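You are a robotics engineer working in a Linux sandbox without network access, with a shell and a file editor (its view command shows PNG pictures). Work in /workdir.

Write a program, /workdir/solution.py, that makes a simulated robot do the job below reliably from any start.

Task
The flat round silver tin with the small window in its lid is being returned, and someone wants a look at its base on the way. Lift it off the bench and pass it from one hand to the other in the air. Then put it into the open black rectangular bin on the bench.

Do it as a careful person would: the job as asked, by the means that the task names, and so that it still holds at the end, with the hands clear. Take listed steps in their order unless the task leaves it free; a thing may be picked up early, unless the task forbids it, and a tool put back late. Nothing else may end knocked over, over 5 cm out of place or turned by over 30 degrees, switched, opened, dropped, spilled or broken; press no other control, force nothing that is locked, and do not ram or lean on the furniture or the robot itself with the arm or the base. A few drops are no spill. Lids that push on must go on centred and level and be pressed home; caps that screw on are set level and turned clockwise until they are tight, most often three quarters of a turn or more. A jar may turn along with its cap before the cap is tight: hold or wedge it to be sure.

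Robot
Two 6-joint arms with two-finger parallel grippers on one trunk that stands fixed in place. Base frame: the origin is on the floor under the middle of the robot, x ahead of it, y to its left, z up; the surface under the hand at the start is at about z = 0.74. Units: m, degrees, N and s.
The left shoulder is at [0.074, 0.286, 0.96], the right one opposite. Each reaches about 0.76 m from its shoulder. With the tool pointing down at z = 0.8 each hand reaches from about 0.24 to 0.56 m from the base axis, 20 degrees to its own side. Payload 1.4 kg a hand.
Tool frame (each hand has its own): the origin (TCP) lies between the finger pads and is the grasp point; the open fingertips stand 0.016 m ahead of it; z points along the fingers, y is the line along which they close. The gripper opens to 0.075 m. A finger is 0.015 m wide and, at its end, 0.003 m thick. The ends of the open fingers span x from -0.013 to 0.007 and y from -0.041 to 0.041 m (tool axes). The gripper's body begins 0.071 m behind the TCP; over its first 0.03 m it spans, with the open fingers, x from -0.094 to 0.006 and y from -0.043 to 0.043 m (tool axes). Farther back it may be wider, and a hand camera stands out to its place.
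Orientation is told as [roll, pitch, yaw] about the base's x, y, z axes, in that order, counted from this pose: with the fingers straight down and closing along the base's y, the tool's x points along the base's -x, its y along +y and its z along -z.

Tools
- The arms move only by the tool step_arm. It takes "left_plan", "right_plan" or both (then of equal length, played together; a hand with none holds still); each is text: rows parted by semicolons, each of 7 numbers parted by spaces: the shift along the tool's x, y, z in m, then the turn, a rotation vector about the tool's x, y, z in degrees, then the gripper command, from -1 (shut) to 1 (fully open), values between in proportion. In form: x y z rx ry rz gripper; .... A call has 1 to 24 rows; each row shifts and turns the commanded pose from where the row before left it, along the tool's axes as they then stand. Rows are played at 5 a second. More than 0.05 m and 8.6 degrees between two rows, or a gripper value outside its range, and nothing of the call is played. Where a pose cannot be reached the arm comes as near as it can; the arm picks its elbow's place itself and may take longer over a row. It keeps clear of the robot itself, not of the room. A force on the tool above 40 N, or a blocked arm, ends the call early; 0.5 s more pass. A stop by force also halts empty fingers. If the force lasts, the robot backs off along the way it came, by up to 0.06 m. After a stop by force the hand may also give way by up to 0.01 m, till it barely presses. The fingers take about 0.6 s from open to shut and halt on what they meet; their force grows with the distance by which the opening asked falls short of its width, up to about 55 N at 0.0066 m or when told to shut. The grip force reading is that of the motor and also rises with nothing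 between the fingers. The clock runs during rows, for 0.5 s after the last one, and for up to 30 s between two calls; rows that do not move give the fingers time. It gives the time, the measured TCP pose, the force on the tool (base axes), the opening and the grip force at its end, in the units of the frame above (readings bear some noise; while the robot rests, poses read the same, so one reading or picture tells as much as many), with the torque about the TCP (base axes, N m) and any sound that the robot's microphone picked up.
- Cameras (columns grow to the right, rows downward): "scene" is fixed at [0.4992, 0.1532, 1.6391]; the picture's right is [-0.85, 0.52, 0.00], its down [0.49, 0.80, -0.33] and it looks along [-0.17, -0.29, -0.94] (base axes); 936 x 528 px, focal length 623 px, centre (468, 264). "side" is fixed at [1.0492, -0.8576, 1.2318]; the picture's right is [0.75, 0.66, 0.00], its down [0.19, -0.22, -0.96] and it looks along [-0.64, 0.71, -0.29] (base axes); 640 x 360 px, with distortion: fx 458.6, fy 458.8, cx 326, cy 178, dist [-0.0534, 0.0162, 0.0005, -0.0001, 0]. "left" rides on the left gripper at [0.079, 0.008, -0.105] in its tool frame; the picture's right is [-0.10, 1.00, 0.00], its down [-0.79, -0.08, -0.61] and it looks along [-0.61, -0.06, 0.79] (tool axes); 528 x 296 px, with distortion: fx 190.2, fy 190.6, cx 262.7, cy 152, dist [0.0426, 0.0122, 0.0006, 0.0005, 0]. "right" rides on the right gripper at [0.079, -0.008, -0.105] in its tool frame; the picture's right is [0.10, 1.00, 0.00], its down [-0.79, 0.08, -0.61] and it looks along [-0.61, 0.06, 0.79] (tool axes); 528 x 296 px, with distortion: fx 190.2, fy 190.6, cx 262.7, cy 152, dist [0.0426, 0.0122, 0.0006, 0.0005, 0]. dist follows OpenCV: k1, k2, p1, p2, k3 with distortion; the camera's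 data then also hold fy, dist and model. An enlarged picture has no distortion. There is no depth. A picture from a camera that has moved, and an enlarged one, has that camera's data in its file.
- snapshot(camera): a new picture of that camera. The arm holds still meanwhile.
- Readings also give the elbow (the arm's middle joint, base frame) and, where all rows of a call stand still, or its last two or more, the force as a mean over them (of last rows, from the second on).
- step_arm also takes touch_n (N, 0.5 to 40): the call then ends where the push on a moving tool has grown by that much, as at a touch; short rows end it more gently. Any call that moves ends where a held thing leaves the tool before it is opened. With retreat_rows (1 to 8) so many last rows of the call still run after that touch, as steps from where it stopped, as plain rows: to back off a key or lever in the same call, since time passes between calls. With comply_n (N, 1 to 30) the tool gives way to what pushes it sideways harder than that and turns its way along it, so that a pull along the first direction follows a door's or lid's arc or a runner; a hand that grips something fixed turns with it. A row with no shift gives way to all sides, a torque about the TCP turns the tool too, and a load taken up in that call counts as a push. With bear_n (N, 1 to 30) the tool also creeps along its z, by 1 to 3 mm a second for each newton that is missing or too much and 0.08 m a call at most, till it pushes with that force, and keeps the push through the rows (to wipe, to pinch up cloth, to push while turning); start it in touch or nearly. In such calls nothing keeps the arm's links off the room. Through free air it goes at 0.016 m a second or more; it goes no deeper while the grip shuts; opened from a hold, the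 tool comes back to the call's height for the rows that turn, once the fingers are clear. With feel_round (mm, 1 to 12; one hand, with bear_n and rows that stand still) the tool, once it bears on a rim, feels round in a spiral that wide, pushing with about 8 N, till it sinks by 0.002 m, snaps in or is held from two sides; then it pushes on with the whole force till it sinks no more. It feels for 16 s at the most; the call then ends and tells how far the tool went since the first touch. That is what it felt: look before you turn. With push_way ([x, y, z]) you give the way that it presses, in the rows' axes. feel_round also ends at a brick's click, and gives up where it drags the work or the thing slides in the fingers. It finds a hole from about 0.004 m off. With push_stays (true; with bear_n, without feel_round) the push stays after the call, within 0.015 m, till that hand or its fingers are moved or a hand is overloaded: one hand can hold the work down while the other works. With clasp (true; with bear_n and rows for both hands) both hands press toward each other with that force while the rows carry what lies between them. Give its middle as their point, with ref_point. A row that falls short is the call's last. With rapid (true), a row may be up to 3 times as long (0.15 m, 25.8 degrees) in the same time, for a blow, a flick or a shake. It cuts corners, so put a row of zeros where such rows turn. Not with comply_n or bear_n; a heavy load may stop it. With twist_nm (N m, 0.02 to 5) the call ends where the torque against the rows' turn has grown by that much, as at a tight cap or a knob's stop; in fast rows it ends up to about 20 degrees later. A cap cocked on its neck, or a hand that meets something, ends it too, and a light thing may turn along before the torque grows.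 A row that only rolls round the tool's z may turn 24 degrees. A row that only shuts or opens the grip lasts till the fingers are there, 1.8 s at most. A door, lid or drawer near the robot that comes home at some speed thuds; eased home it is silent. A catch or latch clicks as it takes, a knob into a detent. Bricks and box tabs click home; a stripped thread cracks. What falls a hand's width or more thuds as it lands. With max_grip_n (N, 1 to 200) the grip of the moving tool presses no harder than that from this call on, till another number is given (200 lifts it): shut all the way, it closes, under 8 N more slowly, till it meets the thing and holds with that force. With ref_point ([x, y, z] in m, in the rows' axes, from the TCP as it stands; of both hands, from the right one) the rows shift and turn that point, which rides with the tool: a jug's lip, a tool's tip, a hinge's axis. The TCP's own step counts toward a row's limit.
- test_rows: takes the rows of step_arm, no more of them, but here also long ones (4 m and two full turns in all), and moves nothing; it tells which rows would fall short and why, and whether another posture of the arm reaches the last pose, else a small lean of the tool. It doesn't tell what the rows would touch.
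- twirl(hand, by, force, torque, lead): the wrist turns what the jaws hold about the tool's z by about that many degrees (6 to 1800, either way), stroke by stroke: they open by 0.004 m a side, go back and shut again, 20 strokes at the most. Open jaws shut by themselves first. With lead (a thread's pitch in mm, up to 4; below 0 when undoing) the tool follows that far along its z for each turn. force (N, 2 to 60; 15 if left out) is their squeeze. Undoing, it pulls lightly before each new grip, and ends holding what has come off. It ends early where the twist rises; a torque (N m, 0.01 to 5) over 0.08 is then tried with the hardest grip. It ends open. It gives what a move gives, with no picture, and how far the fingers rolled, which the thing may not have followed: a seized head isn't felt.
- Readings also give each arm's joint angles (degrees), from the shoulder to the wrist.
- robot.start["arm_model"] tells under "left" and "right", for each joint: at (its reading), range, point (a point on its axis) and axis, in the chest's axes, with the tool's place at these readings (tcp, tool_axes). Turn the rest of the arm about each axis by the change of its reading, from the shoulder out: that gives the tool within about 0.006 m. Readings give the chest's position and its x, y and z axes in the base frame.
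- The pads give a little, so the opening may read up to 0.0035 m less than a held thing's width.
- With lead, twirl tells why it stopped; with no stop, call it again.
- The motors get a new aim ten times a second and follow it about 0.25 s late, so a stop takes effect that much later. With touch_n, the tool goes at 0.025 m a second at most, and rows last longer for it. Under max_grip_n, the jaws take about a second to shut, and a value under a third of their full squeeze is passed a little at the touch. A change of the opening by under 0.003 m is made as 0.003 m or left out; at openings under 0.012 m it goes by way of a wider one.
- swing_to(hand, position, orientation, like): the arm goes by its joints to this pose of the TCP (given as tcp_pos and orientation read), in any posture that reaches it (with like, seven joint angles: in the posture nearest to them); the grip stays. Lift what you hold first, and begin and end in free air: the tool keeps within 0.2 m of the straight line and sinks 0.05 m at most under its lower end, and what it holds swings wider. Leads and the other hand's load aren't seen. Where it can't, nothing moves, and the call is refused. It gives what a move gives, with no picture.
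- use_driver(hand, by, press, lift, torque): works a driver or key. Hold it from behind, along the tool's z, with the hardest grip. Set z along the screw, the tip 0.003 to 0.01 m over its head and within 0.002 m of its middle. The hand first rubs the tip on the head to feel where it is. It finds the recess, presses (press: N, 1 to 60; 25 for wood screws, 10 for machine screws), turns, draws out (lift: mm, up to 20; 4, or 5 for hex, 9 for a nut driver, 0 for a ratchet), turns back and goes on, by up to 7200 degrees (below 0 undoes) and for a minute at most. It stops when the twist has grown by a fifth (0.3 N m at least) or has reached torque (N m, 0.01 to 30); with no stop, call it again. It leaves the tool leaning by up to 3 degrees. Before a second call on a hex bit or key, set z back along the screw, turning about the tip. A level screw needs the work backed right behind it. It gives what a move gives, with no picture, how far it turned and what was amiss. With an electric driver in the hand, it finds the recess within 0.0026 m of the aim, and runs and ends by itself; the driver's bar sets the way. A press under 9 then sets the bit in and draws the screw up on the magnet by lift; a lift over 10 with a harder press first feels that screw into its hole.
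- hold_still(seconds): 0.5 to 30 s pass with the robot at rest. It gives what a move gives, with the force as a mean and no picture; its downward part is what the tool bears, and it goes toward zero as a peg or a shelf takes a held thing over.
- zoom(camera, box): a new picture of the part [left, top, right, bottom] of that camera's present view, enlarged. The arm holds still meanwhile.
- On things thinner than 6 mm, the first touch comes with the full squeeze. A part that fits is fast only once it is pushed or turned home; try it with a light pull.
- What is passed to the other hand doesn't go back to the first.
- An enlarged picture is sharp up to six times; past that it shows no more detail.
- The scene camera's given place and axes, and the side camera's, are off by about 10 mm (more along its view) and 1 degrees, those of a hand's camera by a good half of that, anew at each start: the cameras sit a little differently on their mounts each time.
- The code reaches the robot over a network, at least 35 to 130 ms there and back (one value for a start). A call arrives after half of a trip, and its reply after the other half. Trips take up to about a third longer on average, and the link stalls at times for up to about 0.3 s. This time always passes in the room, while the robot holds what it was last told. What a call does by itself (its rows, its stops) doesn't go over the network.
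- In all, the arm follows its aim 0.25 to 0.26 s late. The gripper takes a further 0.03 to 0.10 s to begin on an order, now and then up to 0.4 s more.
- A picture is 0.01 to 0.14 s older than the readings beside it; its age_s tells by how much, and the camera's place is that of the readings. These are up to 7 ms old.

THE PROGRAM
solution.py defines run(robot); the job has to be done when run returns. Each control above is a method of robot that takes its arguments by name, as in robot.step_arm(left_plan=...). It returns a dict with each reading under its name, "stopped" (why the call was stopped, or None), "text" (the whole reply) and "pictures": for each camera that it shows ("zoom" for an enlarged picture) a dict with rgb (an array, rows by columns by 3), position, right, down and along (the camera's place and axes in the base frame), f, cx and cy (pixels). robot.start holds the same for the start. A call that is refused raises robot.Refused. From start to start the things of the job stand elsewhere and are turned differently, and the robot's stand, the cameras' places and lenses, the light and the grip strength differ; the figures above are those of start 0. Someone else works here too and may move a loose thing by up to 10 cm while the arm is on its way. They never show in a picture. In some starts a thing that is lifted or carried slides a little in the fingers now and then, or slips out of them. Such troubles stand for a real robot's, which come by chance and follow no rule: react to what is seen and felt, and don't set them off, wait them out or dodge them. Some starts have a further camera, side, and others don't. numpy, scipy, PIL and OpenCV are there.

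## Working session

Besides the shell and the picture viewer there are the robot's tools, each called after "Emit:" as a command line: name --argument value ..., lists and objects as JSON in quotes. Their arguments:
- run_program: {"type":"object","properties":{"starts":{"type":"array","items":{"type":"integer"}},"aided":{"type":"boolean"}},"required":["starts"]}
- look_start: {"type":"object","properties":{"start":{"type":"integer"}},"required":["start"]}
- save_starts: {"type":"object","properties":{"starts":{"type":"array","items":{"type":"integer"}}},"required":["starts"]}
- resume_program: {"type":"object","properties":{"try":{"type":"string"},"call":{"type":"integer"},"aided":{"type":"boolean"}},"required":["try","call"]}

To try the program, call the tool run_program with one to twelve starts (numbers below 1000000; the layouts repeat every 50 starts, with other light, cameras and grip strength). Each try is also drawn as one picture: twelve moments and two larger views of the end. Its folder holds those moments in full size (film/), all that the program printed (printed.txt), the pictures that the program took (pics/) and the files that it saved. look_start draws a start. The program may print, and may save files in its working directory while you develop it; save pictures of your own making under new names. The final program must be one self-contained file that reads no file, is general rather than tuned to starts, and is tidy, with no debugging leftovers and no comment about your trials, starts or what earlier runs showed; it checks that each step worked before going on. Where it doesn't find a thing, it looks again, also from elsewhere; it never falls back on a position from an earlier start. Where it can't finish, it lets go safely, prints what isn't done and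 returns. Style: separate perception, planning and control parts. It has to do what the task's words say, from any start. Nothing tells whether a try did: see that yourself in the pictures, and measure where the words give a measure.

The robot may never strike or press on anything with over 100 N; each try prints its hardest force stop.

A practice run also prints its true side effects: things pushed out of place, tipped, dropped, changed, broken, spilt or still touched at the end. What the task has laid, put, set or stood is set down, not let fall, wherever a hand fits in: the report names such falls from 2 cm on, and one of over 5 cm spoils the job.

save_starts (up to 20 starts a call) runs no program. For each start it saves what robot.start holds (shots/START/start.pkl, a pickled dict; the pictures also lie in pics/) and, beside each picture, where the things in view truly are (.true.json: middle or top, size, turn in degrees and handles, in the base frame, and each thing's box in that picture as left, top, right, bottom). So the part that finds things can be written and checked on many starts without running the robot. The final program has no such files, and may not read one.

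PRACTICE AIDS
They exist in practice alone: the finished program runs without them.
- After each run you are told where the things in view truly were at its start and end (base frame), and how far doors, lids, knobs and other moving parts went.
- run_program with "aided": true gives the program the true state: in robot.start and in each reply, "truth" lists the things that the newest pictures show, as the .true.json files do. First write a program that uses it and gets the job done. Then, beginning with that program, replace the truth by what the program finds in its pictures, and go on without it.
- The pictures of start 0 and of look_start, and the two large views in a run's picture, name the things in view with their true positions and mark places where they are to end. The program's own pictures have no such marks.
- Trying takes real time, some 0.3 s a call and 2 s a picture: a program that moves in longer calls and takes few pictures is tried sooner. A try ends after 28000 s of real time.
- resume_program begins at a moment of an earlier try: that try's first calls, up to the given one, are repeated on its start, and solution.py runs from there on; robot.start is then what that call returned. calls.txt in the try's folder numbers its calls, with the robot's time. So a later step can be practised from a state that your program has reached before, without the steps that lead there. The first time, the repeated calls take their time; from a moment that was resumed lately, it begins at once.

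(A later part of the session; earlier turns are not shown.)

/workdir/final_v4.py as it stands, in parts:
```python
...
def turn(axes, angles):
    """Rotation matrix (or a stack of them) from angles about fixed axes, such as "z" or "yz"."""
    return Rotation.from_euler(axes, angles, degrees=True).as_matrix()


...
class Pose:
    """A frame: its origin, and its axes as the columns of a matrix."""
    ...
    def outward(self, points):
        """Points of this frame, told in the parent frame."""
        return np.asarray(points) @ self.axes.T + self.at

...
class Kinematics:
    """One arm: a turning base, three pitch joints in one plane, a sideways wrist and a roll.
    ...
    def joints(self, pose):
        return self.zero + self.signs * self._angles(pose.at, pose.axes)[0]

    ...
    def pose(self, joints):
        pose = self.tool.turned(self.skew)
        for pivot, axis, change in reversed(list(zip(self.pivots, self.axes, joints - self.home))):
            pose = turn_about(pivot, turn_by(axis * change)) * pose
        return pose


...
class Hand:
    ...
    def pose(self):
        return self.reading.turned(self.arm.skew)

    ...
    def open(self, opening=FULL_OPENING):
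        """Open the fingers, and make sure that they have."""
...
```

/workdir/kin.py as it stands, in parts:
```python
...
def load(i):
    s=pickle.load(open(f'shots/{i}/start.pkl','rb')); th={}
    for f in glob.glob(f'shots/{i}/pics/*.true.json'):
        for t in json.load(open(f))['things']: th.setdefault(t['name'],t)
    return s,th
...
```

Emit:
resume_program --try "055_start1006" --call 22

```text
start 1006: the program ran to its end; ended at 23 s after 0 calls; force stops 0; side effects: desiccant is still touched; picture: runs/057_start1006/film.png
truly, at the start (base frame, m): desiccant tin middle [0.445, -0.19, 0.752], turned -87.0 degrees; returns bin middle [0.471, 0.028, 0.775], turned 109.0 degrees; lithium cell middle [0.568, -0.37, 0.749], turned -83.0 degrees
truly, at the end (base frame, m): desiccant tin middle [0.368, -0.211, 0.88], turned -87.0 degrees; returns bin middle [0.471, 0.028, 0.775], turned 109.0 degrees; lithium cell middle [0.568, -0.37, 0.749], turned -83.0 degrees; white test lead middle [0.551, 0.324, 0.743]; lithium cell middle [0.612, -0.37, 0.749], turned -88.0 degrees; white lead second plug middle [0.532, 0.473, 0.746], turned 0.0 degrees; white lead first plug middle [0.572, 0.448, 0.746], turned 0.0 degrees; keystone jack middle [0.566, -0.47, 0.755], turned -98.0 degrees; lithium cell middle [0.656, -0.37, 0.749], turned -93.0 degrees; green test lead middle [0.621, 0.324, 0.743]; keystone jack middle [0.567, -0.501, 0.755], turned -107.0 degrees; green lead second plug middle [0.602, 0.473, 0.746], turned 0.0 degrees; keystone jack middle [0.618, -0.472, 0.755], turned -108.0 degrees; lithium cell middle [0.7, -0.37, 0.749], turned -98.0 degrees; green lead first plug middle [0.642, 0.448, 0.746], turned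 0.0 degrees; keystone jack middle [0.571, -0.537, 0.755], turned -114.0 degrees
truly, parts that move: insert press power switch turns from -24 (shut) to 24 (open) degrees: -24 at the start, -24 to -24 on the way, -24 at the end
None
t: 23.3
left_tcp_pos: [0.3308, 0.3299, 0.9776]
left_orientation: [0.1, -14.5, 0.3]
left_wrist_force: [2.6, -1.0, 1.1]
left_wrist_torque: [0.05, 0.03, 0.03]
left_grip_width: 0.0751
left_finger_force: 0.0
left_joint angles: [-6.2, -3.8, 0.0, 108.0, 61.3, 88.6, -5.8]
left_elbow: [0.0628, 0.3, 1.223]
right_tcp_pos: [0.3689, -0.2076, 0.9042]
right_orientation: [-4.5, -37.1, 19.6]
right_wrist_force: [1.4, 0.2, -3.1]
right_wrist_torque: [0.03, -0.06, 0.06]
right_grip_width: 0.0639
right_finger_force: 28.4
right_joint angles: [18.8, -8.6, 0.0, 135.5, 16.0, 94.1, -0.6]
right_elbow: [0.0421, -0.3062, 1.221]
right joints allow a turn about the tool's z of: [120.0, -120.0]
chest position: [-0.0, 0.0001, 0.9599]
chest axes: [[1.0, 0.0, 0.0], [0.0, 1.0, 0.0], [0.0, 0.0, 1.0]]
```

```bash
cd /workdir && cp final_v4.py solution.py && cmp solution.py runs/055_start1006/solution.py && echo restored
```

```text
restored
```

```bash
cd /workdir && grep -n "^class Arm" -A40 solution.py | head -70; grep -n "OPEN_HAND\s*=" -B12 -A3 solution.py; grep -n "def pose_of\|def read_pose\|def _take\|def _note" -A10 solution.py | head -50; ls shots | head -3
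```

```text
721-    half = 500 * opening
722-    points = [(x, side * y, z) for z, far, thick in FINGER_SLICES for side in (1, -1)
723-              for y in (half, half + thick) for x in np.linspace(far, 7, int((7 - far) / 12) + 2)]
724-    points += [(x, y, z) for z in (-63, -73, -83) for x in np.linspace(-94, 7, 9) for y in np.linspace(-43, 43, 7)
725-               if x in (-94, 7) or abs(y) == 43]
726-    points += [(30 * x - 44, 30 * y, z) for x, y, _ in spokes(10) for z in range(-95, -190, -15)]
727-    points += [(-94, y, -104) for y in (-18, 0, 18)]
728-    points += [(x, 0, -113) for x in range(-8, 80, 12)]
729-    points += [(88 + x, y, z - 115) for x, z in ((14, 2), (2, -14), (-14, -2), (-2, 14)) for y in (-19, 0, 19)]
730-    return np.array(points) / 1000
731-
732-
733:OPEN_HAND = hand_points(FULL_OPENING)
734-
735-
736-def beyond_corner(a, b):
1024:    def _take_readings(self, reply):
1025-        self.reading = Pose(np.array(reply[f"{self.side}_tcp_pos"]),
1026-                            turn("xyz", reply[f"{self.side}_orientation"]) @ POINTING_DOWN)
1027-        self.opening = reply[f"{self.side}_grip_width"]
1028-        if self.held is not None and self.opening < 0.6 * self.held_width:
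1029-            self.held = None
1030-            raise Setback(f"the tin slipped out of the {self.side} hand")
1031-
1032-    def _play(self, poses, **limits):
1033-        """Lead the tool from the first of these poses through the others."""
1034-        poses = [pose.turned(self.arm.skew.T) for pose in poses]
0
1
10
```

```bash
cd /workdir && grep -n "class .*Arm\|class Pose\|class Hand\|class Job\|Arm(" solution.py; sed -n '/^class Arm/,/^def /p' solution.py | head -70; python3 - <<'E'
import pickle, numpy as np, importlib.util,glob
spec=importlib.util.spec_from_file_location('s','/workdir/final_v4.py'); s=importlib.util.module_from_spec(spec)
import sys; sys.modules['s']=s; spec.loader.exec_module(s)
print([n for n in dir(s) if n[0].isupper() and not n.isupper()])
E
```

```text
62:class Pose:
1002:class Hand:
1150:class Job:
['Hand', 'Impasse', 'Job', 'Kinematics', 'Outline', 'Pick', 'Placing', 'Pose', 'Receiving', 'Rotation', 'Setback', 'Sighting', 'View']
```

```bash
cd /workdir && sed -n '/^class Kinematics/,/^def /p' solution.py | head -70; sed -n 1002,1023p solution.py
```

```text
class Kinematics:
    """One arm: a turning base, three pitch joints in one plane, a sideways wrist and a roll.

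    `skew` turns the tool's axes as the motors tell them into the axes that it truly has.
    """

    MOVING = [0, 1, 3, 4, 5, 6]

    def __init__(self, start, side):
        model = start["arm_model"][side]
        chest = Pose(np.array(start["chest position"]), np.array(start["chest axes"]).T)
        self.flip = np.diag([1.0, 1.0 if side == "right" else -1.0, 1.0])
        self.skew = np.eye(3)
        self.home = np.array(model["at"])[self.MOVING]
        self.limits = np.array(model["range"])[self.MOVING]
        self.pivots = chest.outward(np.array(model["point"])[self.MOVING])
        self.axes = unit(np.array(model["axis"])[self.MOVING] @ chest.axes.T)
        tool_axes = Rotation.from_matrix(np.array(model["tool_axes"]).T).as_matrix()
        self.tool = chest * Pose(np.array(model["tcp"]), tool_axes)
        wrist = self.pivots[5] + self.axes[5] * ((self.pivots[4] - self.pivots[5]) @ self.axes[5])
        self.wrist_in_tool = self.tool.inward(wrist)
        self.base = self.pivots[0] * [1, 1, 0]
        self.shoulder = np.array([np.linalg.norm((self.pivots[1] - self.base)[:2]), self.pivots[1][2]])
        self.links = np.linalg.norm(np.diff([*self.pivots[1:4], wrist], axis=0), axis=1)
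        self.signs = np.sign([self.axes[0] @ UP, 1, 1, 1,
                              np.cross(self.axes[4], self.tool.axes[:, 2]) @ self.axes[1],
                              self.axes[5] @ self.tool.axes[:, 2]])
        self.zero = self.home - self.signs * self._angles(self.tool.at, self.tool.axes)[0]

    def own(self, pose):
        """This arm's counterpart of a pose that is given for the right arm."""
        return Pose(self.flip @ pose.at, self.flip @ pose.axes @ self.flip)

    def _angles(self, at, axes):
        """Geometric joint angles for tool poses, and the reach that is left over."""
        upper, fore, last = self.links
        axes = axes @ self.skew.T
        wrist = at + axes @ self.wrist_in_tool - self.base
        outward = unit(wrist * [1, 1, 0])
        across = np.cross(UP, outward)
        x, z = axes[..., 0], axes[..., 2]
        pitch = np.arctan2((z * outward).sum(-1), z[..., 2])
        pitch = np.where(pitch < -np.pi / 4, pitch + 2 * np.pi, pitch)
        out = (wrist * outward).sum(-1) - last * np.sin(pitch) - self.shoulder[0]
        rise = wrist[..., 2] - last * np.cos(pitch) - self.shoulder[1]
        span = np.hypot(out, rise)
        elbow = np.arccos(np.clip((span ** 2 - upper ** 2 - fore ** 2) / (2 * upper * fore), -1, 1))
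        shoulder = np.arctan2(out, rise) - np.arctan2(fore * np.sin(elbow), upper + fore * np.cos(elbow))
        unrolled = np.cos(pitch)[..., None] * outward - np.sin(pitch)[..., None] * UP
        angles = [np.arctan2(outward[..., 1], outward[..., 0]), shoulder, elbow, pitch - shoulder - elbow,
                  np.arcsin(np.clip((z * across).sum(-1), -1, 1)),
                  np.arctan2((x * np.cross(z, unrolled)).sum(-1), (x * unrolled).sum(-1))]
        return np.degrees(np.stack(angles, axis=-1)), upper + fore - span

    def joints(self, pose):
        return self.zero + self.signs * self._angles(pose.at, pose.axes)[0]

    def slack(self, at, axes):
        """How far tool poses lie inside the arm's range, in metres; a joint's degree counts 3 mm."""
        angles, reach = self._angles(at, axes)
        joints = self.zero + self.signs * angles
        inside = np.minimum(joints - self.limits[:, 0], self.limits[:, 1] - joints).min(axis=-1)
        return np.minimum(reach, 0.003 * (inside - 1))

    def least_slack(self, poses):
        return self.slack(np.array([pose.at for pose in poses]), np.array([pose.axes for pose in poses])).min()

    def pose(self, joints):
        pose = self.tool.turned(self.skew)
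        for pivot, axis, change in reversed(list(zip(self.pivots, self.axes, joints - self.home))):
class Hand:
    """One arm with its gripper and camera. `held` is the tin's pose in the tool frame, or None."""

    def __init__(self, robot, side):
        self.robot, self.side = robot, side
        self.arm = Kinematics(robot.start, side)
        self.asked_opening = FULL_OPENING
        self.held = None
        self.held_width = 0.0
        self._take_readings(robot.start)
        picture = robot.start["pictures"][side]
        self.told_mount = self.reading.inverse() * camera_pose(picture)
        self.mount = find_mount(picture, self.told_mount, self.opening)

    @property
    def pose(self):
        return self.reading.turned(self.arm.skew)

    @property
    def wrist(self):
        return self.pose.outward(self.arm.wrist_in_tool)
```

```bash
cd /workdir && ls shots | tr '\n' ' '; python3 - <<'E'
import pickle, numpy as np, importlib.util,glob,sys,os
spec=importlib.util.spec_from_file_location('s','/workdir/final_v4.py'); s=importlib.util.module_from_spec(spec)
sys.modules['s']=s; spec.loader.exec_module(s)
f=[p for p in ('shots/6/start.pkl','shots/0/start.pkl') if os.path.exists(p)][0]
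st=pickle.load(open(f,'rb'))
arm=s.Kinematics(st,'right')
P=lambda at,o: s.Pose(np.array(at), s.turn('xyz',o)@s.POINTING_DOWN)
a=P([0.3689,-0.2076,0.9042],[-4.5,-37.1,19.6]); b=P([0.4909,-0.1778,0.978],[87.4,-5.9,-122.8])
ja,jb=arm.joints(a),arm.joints(b)
print(f,ja.round(),jb.round())
for t in np.linspace(0,1,11):
    p=arm.pose(ja+t*(jb-ja)); pts=p.outward(s.OPEN_HAND)
    print(round(t,1),p.at.round(3),'lowest hand point z',pts[:,2].min().round(3))
E
```

```text
0 1 10 11 12 13 14 15 16 17 18 19 2 20 21 22 23 24 25 26 27 28 29 3 30 31 32 33 34 35 36 37 38 39 4 40 41 42 43 44 45 46 47 48 49 5 6 601 7 8 9 shots/6/start.pkl [ 19.  -9. 136.  16.  94.  -1.] [ 33.  20. 141. -64. 156.  90.]
0.0 [ 0.369 -0.208  0.904] lowest hand point z 0.885
0.1 [ 0.392 -0.202  0.903] lowest hand point z 0.885
0.2 [ 0.415 -0.196  0.904] lowest hand point z 0.887
0.3 [ 0.435 -0.19   0.908] lowest hand point z 0.888
0.4 [ 0.454 -0.183  0.913] lowest hand point z 0.88
0.5 [ 0.469 -0.178  0.921] lowest hand point z 0.876
0.6 [ 0.482 -0.174  0.931] lowest hand point z 0.879
0.7 [ 0.491 -0.172  0.942] lowest hand point z 0.888
0.8 [ 0.495 -0.172  0.954] lowest hand point z 0.904
0.9 [ 0.495 -0.173  0.967] lowest hand point z 0.908
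1.0 [ 0.491 -0.178  0.978] lowest hand point z 0.915
```

Emit:
run_program --starts '[1012,1014,1015,1017,1019,1021,1022,1023,1024,1025,1026,1027]'

```text
start 1012: the program ran to its end; ended at 91 s after 62 calls; force stops 0; side effects: none; picture: runs/058_start1012/film.png
truly, at the start (base frame, m): desiccant tin middle [0.413, -0.073, 0.752], turned -82.0 degrees; returns bin middle [0.524, 0.102, 0.775], turned 37.0 degrees; lithium cell middle [0.568, -0.27, 0.749], turned -83.0 degrees; lithium cell middle [0.612, -0.27, 0.749], turned -88.0 degrees; keystone jack middle [0.566, -0.37, 0.755], turned -98.0 degrees; keystone jack middle [0.567, -0.401, 0.755], turned -107.0 degrees
truly, at the end (base frame, m): desiccant tin middle [0.579, 0.065, 0.756], turned 30.0 degrees; returns bin middle [0.524, 0.102, 0.775], turned 37.0 degrees; keystone jack middle [0.566, -0.37, 0.755], turned -98.0 degrees; keystone jack middle [0.567, -0.401, 0.755], turned -107.0 degrees; lithium cell middle [0.568, -0.27, 0.749], turned -83.0 degrees; white test lead middle [0.551, 0.424, 0.743]; keystone jack middle [0.571, -0.437, 0.755], turned -114.0 degrees; keystone jack middle [0.618, -0.372, 0.755], turned -108.0 degrees; lithium cell middle [0.612, -0.27, 0.749], turned -88.0 degrees; keystone jack middle [0.616, -0.405, 0.755], turned -97.0 degrees; jacks bin middle [0.615, -0.41, 0.762], turned -90.0 degrees; keystone jack middle [0.62, -0.441, 0.755], turned -65.0 degrees; green test lead middle [0.621, 0.424, 0.743]; white lead second plug middle [0.532, 0.573, 0.746], turned 0.0 degrees; lithium cell middle [0.656, -0.27, 0.749], turned -93.0 degrees; white lead first plug middle [0.572, 0.548, 0.746], turned 0.0 degrees
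truly, parts that move: insert press power switch turns from -24 (shut) to 24 (open) degrees: -24 at the start, -24 to -24 on the way, -24 at the end; cell tester test button slides from 0 (shut) to 3 (open) mm: -0 at the start, -0 to -0 on the way, -0 at the end; insert press handle slides from 0 (shut) to 62 (open) mm: -0 at the start, -0 to -0 on the way, -0 at the end
Done: the tin was passed from hand to hand and lies in the bin.

start 1014: the program ran to its end; ended at 88 s after 61 calls; force stops 0; side effects: none; picture: runs/058_start1014/film.png
truly, at the start (base frame, m): desiccant tin middle [0.618, -0.155, 0.752], turned 98.0 degrees; returns bin middle [0.453, 0.071, 0.775], turned 79.0 degrees; lithium cell middle [0.568, -0.32, 0.749], turned -83.0 degrees; lithium cell middle [0.612, -0.32, 0.749], turned -88.0 degrees
truly, at the end (base frame, m): desiccant tin middle [0.5, 0.057, 0.756], turned -126.0 degrees; returns bin middle [0.453, 0.071, 0.775], turned 79.0 degrees; lithium cell middle [0.568, -0.32, 0.749], turned -83.0 degrees; white test lead middle [0.551, 0.374, 0.743]; keystone jack middle [0.566, -0.42, 0.755], turned -98.0 degrees; keystone jack middle [0.567, -0.451, 0.755], turned -107.0 degrees; lithium cell middle [0.612, -0.32, 0.749], turned -88.0 degrees; white lead second plug middle [0.532, 0.523, 0.746], turned 0.0 degrees; keystone jack middle [0.571, -0.487, 0.755], turned -114.0 degrees; keystone jack middle [0.618, -0.422, 0.755], turned -108.0 degrees; white lead first plug middle [0.572, 0.498, 0.746], turned 0.0 degrees; green test lead middle [0.621, 0.374, 0.743]; keystone jack middle [0.616, -0.455, 0.755], turned -97.0 degrees; jacks bin middle [0.615, -0.46, 0.762], turned -90.0 degrees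; lithium cell middle [0.656, -0.32, 0.749], turned -93.0 degrees; keystone jack middle [0.62, -0.491, 0.755], turned -65.0 degrees
truly, parts that move: cell tester test button slides from 0 (shut) to 3 (open) mm: -0 at the start, -0 to -0 on the way, -0 at the end; insert press power switch turns from -24 (shut) to 24 (open) degrees: -24 at the start, -24 to -24 on the way, -24 at the end; insert press handle slides from 0 (shut) to 62 (open) mm: -0 at the start, -0 to -0 on the way, -0 at the end
Done: the tin was passed from hand to hand and lies in the bin.

start 1015: the program ran to its end; ended at 88 s after 62 calls; force stops 0; side effects: none; picture: runs/058_start1015/film.png
truly, at the start (base frame, m): desiccant tin middle [0.644, -0.152, 0.752], turned -54.0 degrees; returns bin middle [0.555, 0.098, 0.775], turned 101.0 degrees; lithium cell middle [0.618, -0.27, 0.749], turned -83.0 degrees
truly, at the end (base frame, m): desiccant tin middle [0.599, 0.09, 0.756], turned 122.0 degrees; returns bin middle [0.555, 0.098, 0.775], turned 101.0 degrees; keystone jack middle [0.616, -0.37, 0.755], turned -98.0 degrees; keystone jack middle [0.617, -0.401, 0.755], turned -107.0 degrees; lithium cell middle [0.618, -0.27, 0.749], turned -83.0 degrees; white test lead middle [0.601, 0.424, 0.743]; keystone jack middle [0.621, -0.438, 0.755], turned -114.0 degrees; keystone jack middle [0.668, -0.372, 0.755], turned -108.0 degrees; lithium cell middle [0.662, -0.27, 0.749], turned -88.0 degrees; keystone jack middle [0.666, -0.405, 0.755], turned -97.0 degrees; jacks bin middle [0.665, -0.41, 0.762], turned -90.0 degrees; keystone jack middle [0.67, -0.441, 0.755], turned -65.0 degrees; white lead second plug middle [0.582, 0.573, 0.746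], turned 0.0 degrees; green test lead middle [0.671, 0.424, 0.743]; white lead first plug middle [0.622, 0.548, 0.746], turned 0.0 degrees; lithium cell middle [0.706, -0.27, 0.749], turned -93.0 degrees
truly, parts that move: insert press power switch turns from -24 (shut) to 24 (open) degrees: -24 at the start, -24 to -24 on the way, -24 at the end; cell tester test button slides from 0 (shut) to 3 (open) mm: -0 at the start, -0 to -0 on the way, -0 at the end; insert press handle slides from 0 (shut) to 62 (open) mm: -0 at the start, -0 to -0 on the way, -0 at the end
Done: the tin was passed from hand to hand and lies in the bin.

start 1017: the program ran to its end; ended at 87 s after 59 calls; force stops 0; side effects: none; picture: runs/058_start1017/film.png
truly, at the start (base frame, m): desiccant tin middle [0.563, -0.062, 0.752], turned 36.0 degrees; returns bin middle [0.525, 0.137, 0.775], turned -114.0 degrees
truly, at the end (base frame, m): desiccant tin middle [0.565, 0.133, 0.756], turned -170.0 degrees; returns bin middle [0.525, 0.137, 0.775], turned -114.0 degrees; white test lead middle [0.601, 0.374, 0.743]; lithium cell middle [0.618, -0.32, 0.749], turned -83.0 degrees; keystone jack middle [0.621, -0.488, 0.755], turned -114.0 degrees; lithium cell middle [0.662, -0.32, 0.749], turned -88.0 degrees; white lead first plug middle [0.622, 0.498, 0.746], turned 0.0 degrees; keystone jack middle [0.668, -0.422, 0.755], turned -108.0 degrees; green test lead middle [0.671, 0.374, 0.743]; jacks bin middle [0.665, -0.46, 0.762], turned -90.0 degrees; keystone jack middle [0.67, -0.491, 0.755], turned -65.0 degrees; lithium cell middle [0.706, -0.32, 0.749], turned -93.0 degrees; green lead second plug middle [0.652, 0.523, 0.746], turned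 0.0 degrees
truly, parts that move: insert press power switch turns from -24 (shut) to 24 (open) degrees: -24 at the start, -24 to -24 on the way, -24 at the end; insert press handle slides from 0 (shut) to 62 (open) mm: -0 at the start, -0 to -0 on the way, -0 at the end; cell tester test button slides from 0 (shut) to 3 (open) mm: -0 at the start, -0 to -0 on the way, -0 at the end; label printer print button slides from 0 (shut) to 3 (open) mm: -0 at the start, -0 to -0 on the way, -0 at the end
Done: the tin was passed from hand to hand and lies in the bin.

start 1019: the program ran to its end; ended at 116 s after 82 calls; force stops 0; side effects: none; picture: runs/058_start1019/film.png
truly, at the start (base frame, m): desiccant tin middle [0.422, -0.219, 0.752], turned 72.0 degrees; returns bin middle [0.582, 0.092, 0.775], turned -163.0 degrees; lithium cell middle [0.568, -0.32, 0.749], turned -83.0 degrees; lithium cell middle [0.612, -0.32, 0.749], turned -88.0 degrees
truly, at the end (base frame, m): desiccant tin middle [0.592, 0.077, 0.756], turned -174.0 degrees; returns bin middle [0.582, 0.092, 0.775], turned -163.0 degrees; white test lead middle [0.551, 0.374, 0.743]; lithium cell middle [0.568, -0.32, 0.749], turned -83.0 degrees; keystone jack middle [0.566, -0.42, 0.755], turned -98.0 degrees; keystone jack middle [0.567, -0.451, 0.755], turned -107.0 degrees; lithium cell middle [0.612, -0.32, 0.749], turned -88.0 degrees; white lead second plug middle [0.532, 0.523, 0.746], turned 0.0 degrees; white lead first plug middle [0.572, 0.498, 0.746], turned 0.0 degrees; keystone jack middle [0.618, -0.422, 0.755], turned -108.0 degrees; green test lead middle [0.621, 0.374, 0.743]; keystone jack middle [0.616, -0.455, 0.755], turned -97.0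 degrees; jacks bin middle [0.615, -0.46, 0.762], turned -90.0 degrees; lithium cell middle [0.656, -0.32, 0.749], turned -93.0 degrees; green lead second plug middle [0.602, 0.523, 0.746], turned 0.0 degrees; green lead first plug middle [0.642, 0.498, 0.746], turned 0.0 degrees
truly, parts that move: insert press power switch turns from -24 (shut) to 24 (open) degrees: -24 at the start, -24 to -24 on the way, -24 at the end; cell tester test button slides from 0 (shut) to 3 (open) mm: -0 at the start, -0 to -0 on the way, -0 at the end; insert press handle slides from 0 (shut) to 62 (open) mm: -0 at the start, -0 to -0 on the way, -0 at the end; label printer print button slides from 0 (shut) to 3 (open) mm: -0 at the start, -0 to -0 on the way, -0 at the end; cable tester test button slides from 0 (shut) to 3 (open) mm: -0 at the start, -0 to -0 on the way, -0 at the end; label printer power switch turns from -24 (shut) to 24 (open) degrees: -24 at the start, -24 to -24 on the way, -24 at the end
Setback: the tin slipped out of the right hand.
Done: the tin was passed from hand to hand and lies in the bin.

start 1021: the program ran to its end; ended at 87 s after 58 calls; force stops 0; side effects: none; picture: runs/058_start1021/film.png
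truly, at the start (base frame, m): desiccant tin middle [0.715, -0.154, 0.752], turned -21.0 degrees; returns bin middle [0.528, 0.139, 0.775], turned 46.0 degrees; keystone jack middle [0.621, -0.437, 0.755], turned -114.0 degrees; keystone jack middle [0.617, -0.401, 0.755], turned -107.0 degrees; keystone jack middle [0.616, -0.37, 0.755], turned -98.0 degrees
truly, at the end (base frame, m): desiccant tin middle [0.563, 0.122, 0.756], turned 113.0 degrees; returns bin middle [0.528, 0.139, 0.775], turned 46.0 degrees; keystone jack middle [0.616, -0.37, 0.755], turned -98.0 degrees; keystone jack middle [0.617, -0.401, 0.755], turned -107.0 degrees; lithium cell middle [0.618, -0.27, 0.749], turned -83.0 degrees; white test lead middle [0.601, 0.424, 0.743]; keystone jack middle [0.621, -0.437, 0.755], turned -114.0 degrees; lithium cell middle [0.662, -0.27, 0.749], turned -88.0 degrees; keystone jack middle [0.668, -0.372, 0.755], turned -108.0 degrees; keystone jack middle [0.666, -0.404, 0.755], turned -97.0 degrees; jacks bin middle [0.665, -0.41, 0.762], turned -90.0 degrees; keystone jack middle [0.67, -0.441, 0.755], turned -65.0 degrees; white lead second plug middle [0.582, 0.573, 0.746], turned 0.0 degrees; green test lead middle [0.671, 0.424, 0.743]; white lead first plug middle [0.622, 0.548, 0.746], turned 0.0 degrees; lithium cell middle [0.706, -0.27, 0.749], turned -93.0 degrees
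truly, parts that move: cell tester test button slides from 0 (shut) to 3 (open) mm: -0 at the start, -0 to -0 on the way, -0 at the end; insert press power switch turns from -24 (shut) to 24 (open) degrees: -24 at the start, -24 to -24 on the way, -24 at the end; insert press handle slides from 0 (shut) to 62 (open) mm: -0 at the start, -0 to -0 on the way, -0 at the end
Done: the tin was passed from hand to hand and lies in the bin.

start 1022: the program ran to its end; ended at 99 s after 69 calls; force stops 0; side effects: none; picture: runs/058_start1022/film.png
truly, at the start (base frame, m): desiccant tin middle [0.527, -0.092, 0.752], turned 141.0 degrees; returns bin middle [0.522, 0.104, 0.775], turned -156.0 degrees; keystone jack middle [0.517, -0.451, 0.755], turned -107.0 degrees; keystone jack middle [0.516, -0.42, 0.755], turned -98.0 degrees; keystone jack middle [0.521, -0.487, 0.755], turned -114.0 degrees; lithium cell middle [0.518, -0.32, 0.749], turned -83.0 degrees; keystone jack middle [0.566, -0.455, 0.755], turned -97.0 degrees; jacks bin middle [0.565, -0.46, 0.762], turned -90.0 degrees; keystone jack middle [0.568, -0.422, 0.755], turned -108.0 degrees; keystone jack middle [0.57, -0.491, 0.755], turned -65.0 degrees; white test lead middle [0.501, 0.374, 0.743]; lithium cell middle [0.562, -0.32, 0.749], turned -88.0 degrees; dead cells bin middle [0.565, -0.605, 0.762], turned -90.0 degrees; green test lead middle [0.571, 0.374, 0.743]; lithium cell middle [0.606, -0.32, 0.749], turned -93.0 degrees; insert press power switch middle [0.684, 0.022, 0.795], turned to -24.0 degrees (shut -24.0, open 24.0)
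truly, at the end (base frame, m): desiccant tin middle [0.532, 0.083, 0.756], turned -94.0 degrees; returns bin middle [0.522, 0.104, 0.775], turned -156.0 degrees; lithium cell middle [0.518, -0.32, 0.749], turned -83.0 degrees; white test lead middle [0.501, 0.374, 0.743]; keystone jack middle [0.516, -0.42, 0.755], turned -98.0 degrees; keystone jack middle [0.517, -0.451, 0.755], turned -107.0 degrees; lithium cell middle [0.562, -0.32, 0.749], turned -88.0 degrees; keystone jack middle [0.521, -0.487, 0.755], turned -114.0 degrees; keystone jack middle [0.568, -0.422, 0.755], turned -108.0 degrees; white lead second plug middle [0.482, 0.523, 0.746], turned 0.0 degrees; green test lead middle [0.571, 0.374, 0.743]; white lead first plug middle [0.522, 0.498, 0.746], turned 0.0 degrees; keystone jack middle [0.566, -0.455, 0.755], turned -97.0 degrees; jacks bin middle [0.565, -0.46, 0.762], turned -90.0 degrees; lithium cell middle [0.606, -0.32, 0.749], turned -93.0 degrees; keystone jack middle [0.57, -0.491, 0.755], turned -65.0 degrees
truly, parts that move: insert press power switch turns from -24 (shut) to 24 (open) degrees: -24 at the start, -24 to -24 on the way, -24 at the end; cell tester test button slides from 0 (shut) to 3 (open) mm: -0 at the start, -0 to -0 on the way, -0 at the end; insert press handle slides from 0 (shut) to 62 (open) mm: -0 at the start, -0 to -0 on the way, -0 at the end
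Setback: the tin has moved.
Done: the tin was passed from hand to hand and lies in the bin.

start 1023: the program ran to its end; ended at 105 s after 80 calls; force stops 0; side effects: none; picture: runs/058_start1023/film.png
truly, at the start (base frame, m): desiccant tin middle [0.488, -0.129, 0.752], turned 143.0 degrees; returns bin middle [0.473, 0.106, 0.775], turned 5.0 degrees; keystone jack middle [0.521, -0.437, 0.755], turned -114.0 degrees; keystone jack middle [0.517, -0.401, 0.755], turned -107.0 degrees; keystone jack middle [0.516, -0.37, 0.755], turned -98.0 degrees; keystone jack middle [0.57, -0.441, 0.755], turned -65.0 degrees; jacks bin middle [0.565, -0.41, 0.762], turned -90.0 degrees; keystone jack middle [0.566, -0.405, 0.755], turned -97.0 degrees; dead cells bin middle [0.565, -0.555, 0.762], turned -90.0 degrees; keystone jack middle [0.568, -0.372, 0.755], turned -108.0 degrees; lithium cell middle [0.518, -0.27, 0.749], turned -83.0 degrees; insert press power switch middle [0.684, 0.072, 0.795], turned to -24.0 degrees (shut -24.0, open 24.0); white test lead middle [0.501, 0.424, 0.743]; lithium cell middle [0.562, -0.27, 0.749], turned -88.0 degrees; insert press handle middle [0.753, 0.14, 0.957], slid to -0.0 (shut 0.0, open 0.062)
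truly, at the end (base frame, m): desiccant tin middle [0.488, 0.071, 0.756], turned -105.0 degrees; returns bin middle [0.473, 0.106, 0.775], turned 5.0 degrees; keystone jack middle [0.516, -0.37, 0.755], turned -98.0 degrees; white test lead middle [0.501, 0.424, 0.743]; keystone jack middle [0.517, -0.401, 0.755], turned -107.0 degrees; lithium cell middle [0.518, -0.27, 0.749], turned -83.0 degrees; keystone jack middle [0.521, -0.437, 0.755], turned -114.0 degrees; keystone jack middle [0.568, -0.372, 0.755], turned -108.0 degrees; lithium cell middle [0.562, -0.27, 0.749], turned -88.0 degrees; keystone jack middle [0.566, -0.405, 0.755], turned -97.0 degrees; jacks bin middle [0.565, -0.41, 0.762], turned -90.0 degrees; green test lead middle [0.571, 0.424, 0.743]; keystone jack middle [0.57, -0.441, 0.755], turned -65.0 degrees; lithium cell middle [0.606, -0.27, 0.749], turned -93.0 degrees; dead cells bin middle [0.565, -0.555, 0.762], turned -90.0 degrees; lithium cell middle [0.65, -0.27, 0.749], turned -98.0 degrees
truly, parts that move: insert press power switch turns from -24 (shut) to 24 (open) degrees: -24 at the start, -24 to -24 on the way, -24 at the end; insert press handle slides from 0 (shut) to 62 (open) mm: -0 at the start, -0 to -0 on the way, -0 at the end; cell tester test button slides from 0 (shut) to 3 (open) mm: -0 at the start, -0 to -0 on the way, -0 at the end
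Setback: the tin has moved.
Done: the tin was passed from hand to hand and lies in the bin.

start 1024: the program ran to its end; ended at 107 s after 80 calls; force stops 0; side effects: none; picture: runs/058_start1024/film.png
truly, at the start (base frame, m): desiccant tin middle [0.531, -0.217, 0.752], turned 141.0 degrees; returns bin middle [0.55, 0.054, 0.775], turned 175.0 degrees; keystone jack middle [0.567, -0.451, 0.755], turned -107.0 degrees; keystone jack middle [0.571, -0.487, 0.755], turned -114.0 degrees; keystone jack middle [0.566, -0.42, 0.755], turned -98.0 degrees; lithium cell middle [0.568, -0.32, 0.749], turned -83.0 degrees
truly, at the end (base frame, m): desiccant tin middle [0.558, 0.02, 0.756], turned -107.0 degrees; returns bin middle [0.55, 0.054, 0.775], turned 175.0 degrees; lithium cell middle [0.568, -0.32, 0.749], turned -83.0 degrees; white test lead middle [0.551, 0.374, 0.743]; keystone jack middle [0.566, -0.42, 0.755], turned -98.0 degrees; keystone jack middle [0.567, -0.451, 0.755], turned -107.0 degrees; lithium cell middle [0.612, -0.32, 0.749], turned -88.0 degrees; keystone jack middle [0.571, -0.487, 0.755], turned -114.0 degrees; keystone jack middle [0.618, -0.422, 0.755], turned -108.0 degrees; green test lead middle [0.621, 0.374, 0.743]; keystone jack middle [0.616, -0.455, 0.755], turned -97.0 degrees; jacks bin middle [0.615, -0.46, 0.762], turned -90.0 degrees; lithium cell middle [0.656, -0.32, 0.749], turned -93.0 degrees; keystone jack middle [0.62, -0.491, 0.755], turned -65.0 degrees; green lead first plug middle [0.642, 0.498, 0.746], turned 0.0 degrees; lithium cell middle [0.7, -0.32, 0.749], turned -98.0 degrees
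truly, parts that move: cell tester test button slides from 0 (shut) to 3 (open) mm: -0 at the start, -0 to -0 on the way, -0 at the end; insert press power switch turns from -24 (shut) to 24 (open) degrees: -24 at the start, -24 to -24 on the way, -24 at the end; insert press handle slides from 0 (shut) to 62 (open) mm: -0 at the start, -0 to -0 on the way, -0 at the end
Setback: the tin slipped out of the right hand.
Done: the tin was passed from hand to hand and lies in the bin.

start 1025: the program ran to its end; ended at 122 s after 85 calls; force stops 0; side effects: none; picture: runs/058_start1025/film.png
truly, at the start (base frame, m): desiccant tin middle [0.519, -0.004, 0.752], turned 32.0 degrees; returns bin middle [0.545, 0.188, 0.775], turned -174.0 degrees; keystone jack middle [0.517, -0.401, 0.755], turned -107.0 degrees; keystone jack middle [0.521, -0.437, 0.755], turned -114.0 degrees; keystone jack middle [0.516, -0.37, 0.755], turned -98.0 degrees; keystone jack middle [0.566, -0.404, 0.755], turned -97.0 degrees; jacks bin middle [0.565, -0.41, 0.762], turned -90.0 degrees; lithium cell middle [0.518, -0.27, 0.749], turned -83.0 degrees; keystone jack middle [0.57, -0.441, 0.755], turned -65.0 degrees; keystone jack middle [0.568, -0.372, 0.755], turned -108.0 degrees; dead cells bin middle [0.565, -0.555, 0.762], turned -90.0 degrees; lithium cell middle [0.562, -0.27, 0.749], turned -88.0 degrees; white test lead middle [0.501, 0.424, 0.743]; lithium cell middle [0.606, -0.27, 0.749], turned -93.0 degrees
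truly, at the end (base frame, m): desiccant tin middle [0.537, 0.17, 0.756], turned 117.0 degrees; returns bin middle [0.545, 0.188, 0.775], turned -174.0 degrees; keystone jack middle [0.516, -0.37, 0.755], turned -98.0 degrees; keystone jack middle [0.517, -0.401, 0.755], turned -107.0 degrees; lithium cell middle [0.518, -0.27, 0.749], turned -83.0 degrees; white test lead middle [0.501, 0.424, 0.743]; keystone jack middle [0.521, -0.437, 0.755], turned -114.0 degrees; keystone jack middle [0.568, -0.372, 0.755], turned -108.0 degrees; lithium cell middle [0.562, -0.27, 0.749], turned -88.0 degrees; keystone jack middle [0.566, -0.404, 0.755], turned -97.0 degrees; jacks bin middle [0.565, -0.41, 0.762], turned -90.0 degrees; keystone jack middle [0.57, -0.441, 0.755], turned -65.0 degrees; green test lead middle [0.571, 0.424, 0.743]; lithium cell middle [0.606, -0.27, 0.749], turned -93.0 degrees; white lead second plug middle [0.482, 0.573, 0.746], turned 0.0 degrees; white lead first plug middle [0.522, 0.548, 0.746], turned 0.0 degrees
truly, parts that move: insert press power switch turns from -24 (shut) to 24 (open) degrees: -24 at the start, -24 to -24 on the way, -24 at the end; insert press handle slides from 0 (shut) to 62 (open) mm: -0 at the start, -0 to -0 on the way, -0 at the end; cell tester test button slides from 0 (shut) to 3 (open) mm: -0 at the start, -0 to -0 on the way, -0 at the end
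Setback: the tin has moved.
Setback: the tin slipped out of the right hand.
Done: the tin was passed from hand to hand and lies in the bin.

start 1026: the program ran to its end; ended at 144 s after 103 calls; force stops 0; side effects: none; picture: runs/058_start1026/film.png
truly, at the start (base frame, m): desiccant tin middle [0.548, -0.1, 0.752], turned 10.0 degrees; returns bin middle [0.542, 0.115, 0.775], turned -89.0 degrees; keystone jack middle [0.621, -0.438, 0.755], turned -114.0 degrees; keystone jack middle [0.617, -0.401, 0.755], turned -107.0 degrees; keystone jack middle [0.616, -0.37, 0.755], turned -98.0 degrees
truly, at the end (base frame, m): desiccant tin middle [0.542, 0.12, 0.756], turned -54.0 degrees; returns bin middle [0.542, 0.115, 0.775], turned -89.0 degrees; keystone jack middle [0.616, -0.37, 0.755], turned -98.0 degrees; white test lead middle [0.601, 0.424, 0.743]; keystone jack middle [0.617, -0.401, 0.755], turned -107.0 degrees; lithium cell middle [0.618, -0.27, 0.749], turned -83.0 degrees; keystone jack middle [0.621, -0.438, 0.755], turned -114.0 degrees; keystone jack middle [0.668, -0.372, 0.755], turned -108.0 degrees; lithium cell middle [0.662, -0.27, 0.749], turned -88.0 degrees; keystone jack middle [0.666, -0.405, 0.755], turned -97.0 degrees; jacks bin middle [0.665, -0.41, 0.762], turned -90.0 degrees; white lead second plug middle [0.582, 0.573, 0.746], turned 0.0 degrees; green test lead middle [0.671, 0.424, 0.743]; keystone jack middle [0.67, -0.441, 0.755], turned -65.0 degrees; white lead first plug middle [0.622, 0.548, 0.746], turned 0.0 degrees; lithium cell middle [0.706, -0.27, 0.749], turned -93.0 degrees
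truly, parts that move: insert press power switch turns from -24 (shut) to 24 (open) degrees: -24 at the start, -24 to -24 on the way, -24 at the end; cell tester test button slides from 0 (shut) to 3 (open) mm: -0 at the start, -0 to -0 on the way, -0 at the end; insert press handle slides from 0 (shut) to 62 (open) mm: -0 at the start, -0 to -0 on the way, -0 at the end
Setback: the tin has moved.
Setback: the tin slipped out of the left hand.
Done: the tin was passed from hand to hand and lies in the bin.

start 1027: the program ran to its end; ended at 89 s after 61 calls; force stops 0; side effects: none; picture: runs/058_start1027/film.png
truly, at the start (base frame, m): desiccant tin middle [0.493, -0.056, 0.752], turned 141.0 degrees; returns bin middle [0.476, 0.151, 0.775], turned -80.0 degrees; keystone jack middle [0.567, -0.401, 0.755], turned -107.0 degrees; keystone jack middle [0.571, -0.437, 0.755], turned -114.0 degrees; keystone jack middle [0.566, -0.37, 0.755], turned -98.0 degrees; white test lead middle [0.551, 0.424, 0.743]; lithium cell middle [0.568, -0.27, 0.749], turned -83.0 degrees; keystone jack middle [0.616, -0.405, 0.755], turned -97.0 degrees; jacks bin middle [0.615, -0.41, 0.762], turned -90.0 degrees; keystone jack middle [0.62, -0.441, 0.755], turned -65.0 degrees; keystone jack middle [0.618, -0.372, 0.755], turned -108.0 degrees; dead cells bin middle [0.615, -0.555, 0.762], turned -90.0 degrees; green test lead middle [0.621, 0.424, 0.743]
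truly, at the end (base frame, m): desiccant tin middle [0.529, 0.146, 0.756], turned -66.0 degrees; returns bin middle [0.476, 0.151, 0.775], turned -80.0 degrees; keystone jack middle [0.566, -0.37, 0.755], turned -98.0 degrees; keystone jack middle [0.567, -0.401, 0.755], turned -107.0 degrees; lithium cell middle [0.568, -0.27, 0.749], turned -83.0 degrees; white test lead middle [0.551, 0.424, 0.743]; keystone jack middle [0.618, -0.372, 0.755], turned -108.0 degrees; lithium cell middle [0.612, -0.27, 0.749], turned -88.0 degrees; keystone jack middle [0.616, -0.405, 0.755], turned -97.0 degrees; jacks bin middle [0.615, -0.41, 0.762], turned -90.0 degrees; keystone jack middle [0.62, -0.441, 0.755], turned -65.0 degrees; green test lead middle [0.621, 0.424, 0.743]; white lead second plug middle [0.532, 0.573, 0.746], turned 0.0 degrees; lithium cell middle [0.656, -0.27, 0.749], turned -93.0 degrees; white lead first plug middle [0.572, 0.548, 0.746], turned 0.0 degrees; dead cells bin middle [0.615, -0.555, 0.762], turned -90.0 degrees
truly, parts that move: insert press power switch turns from -24 (shut) to 24 (open) degrees: -24 at the start, -24 to -24 on the way, -24 at the end; cell tester test button slides from 0 (shut) to 3 (open) mm: -0 at the start, -0 to -0 on the way, -0 at the end; insert press handle slides from 0 (shut) to 62 (open) mm: -0 at the start, -0 to -0 on the way, -0 at the end
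Done: the tin was passed from hand to hand and lies in the bin.
```

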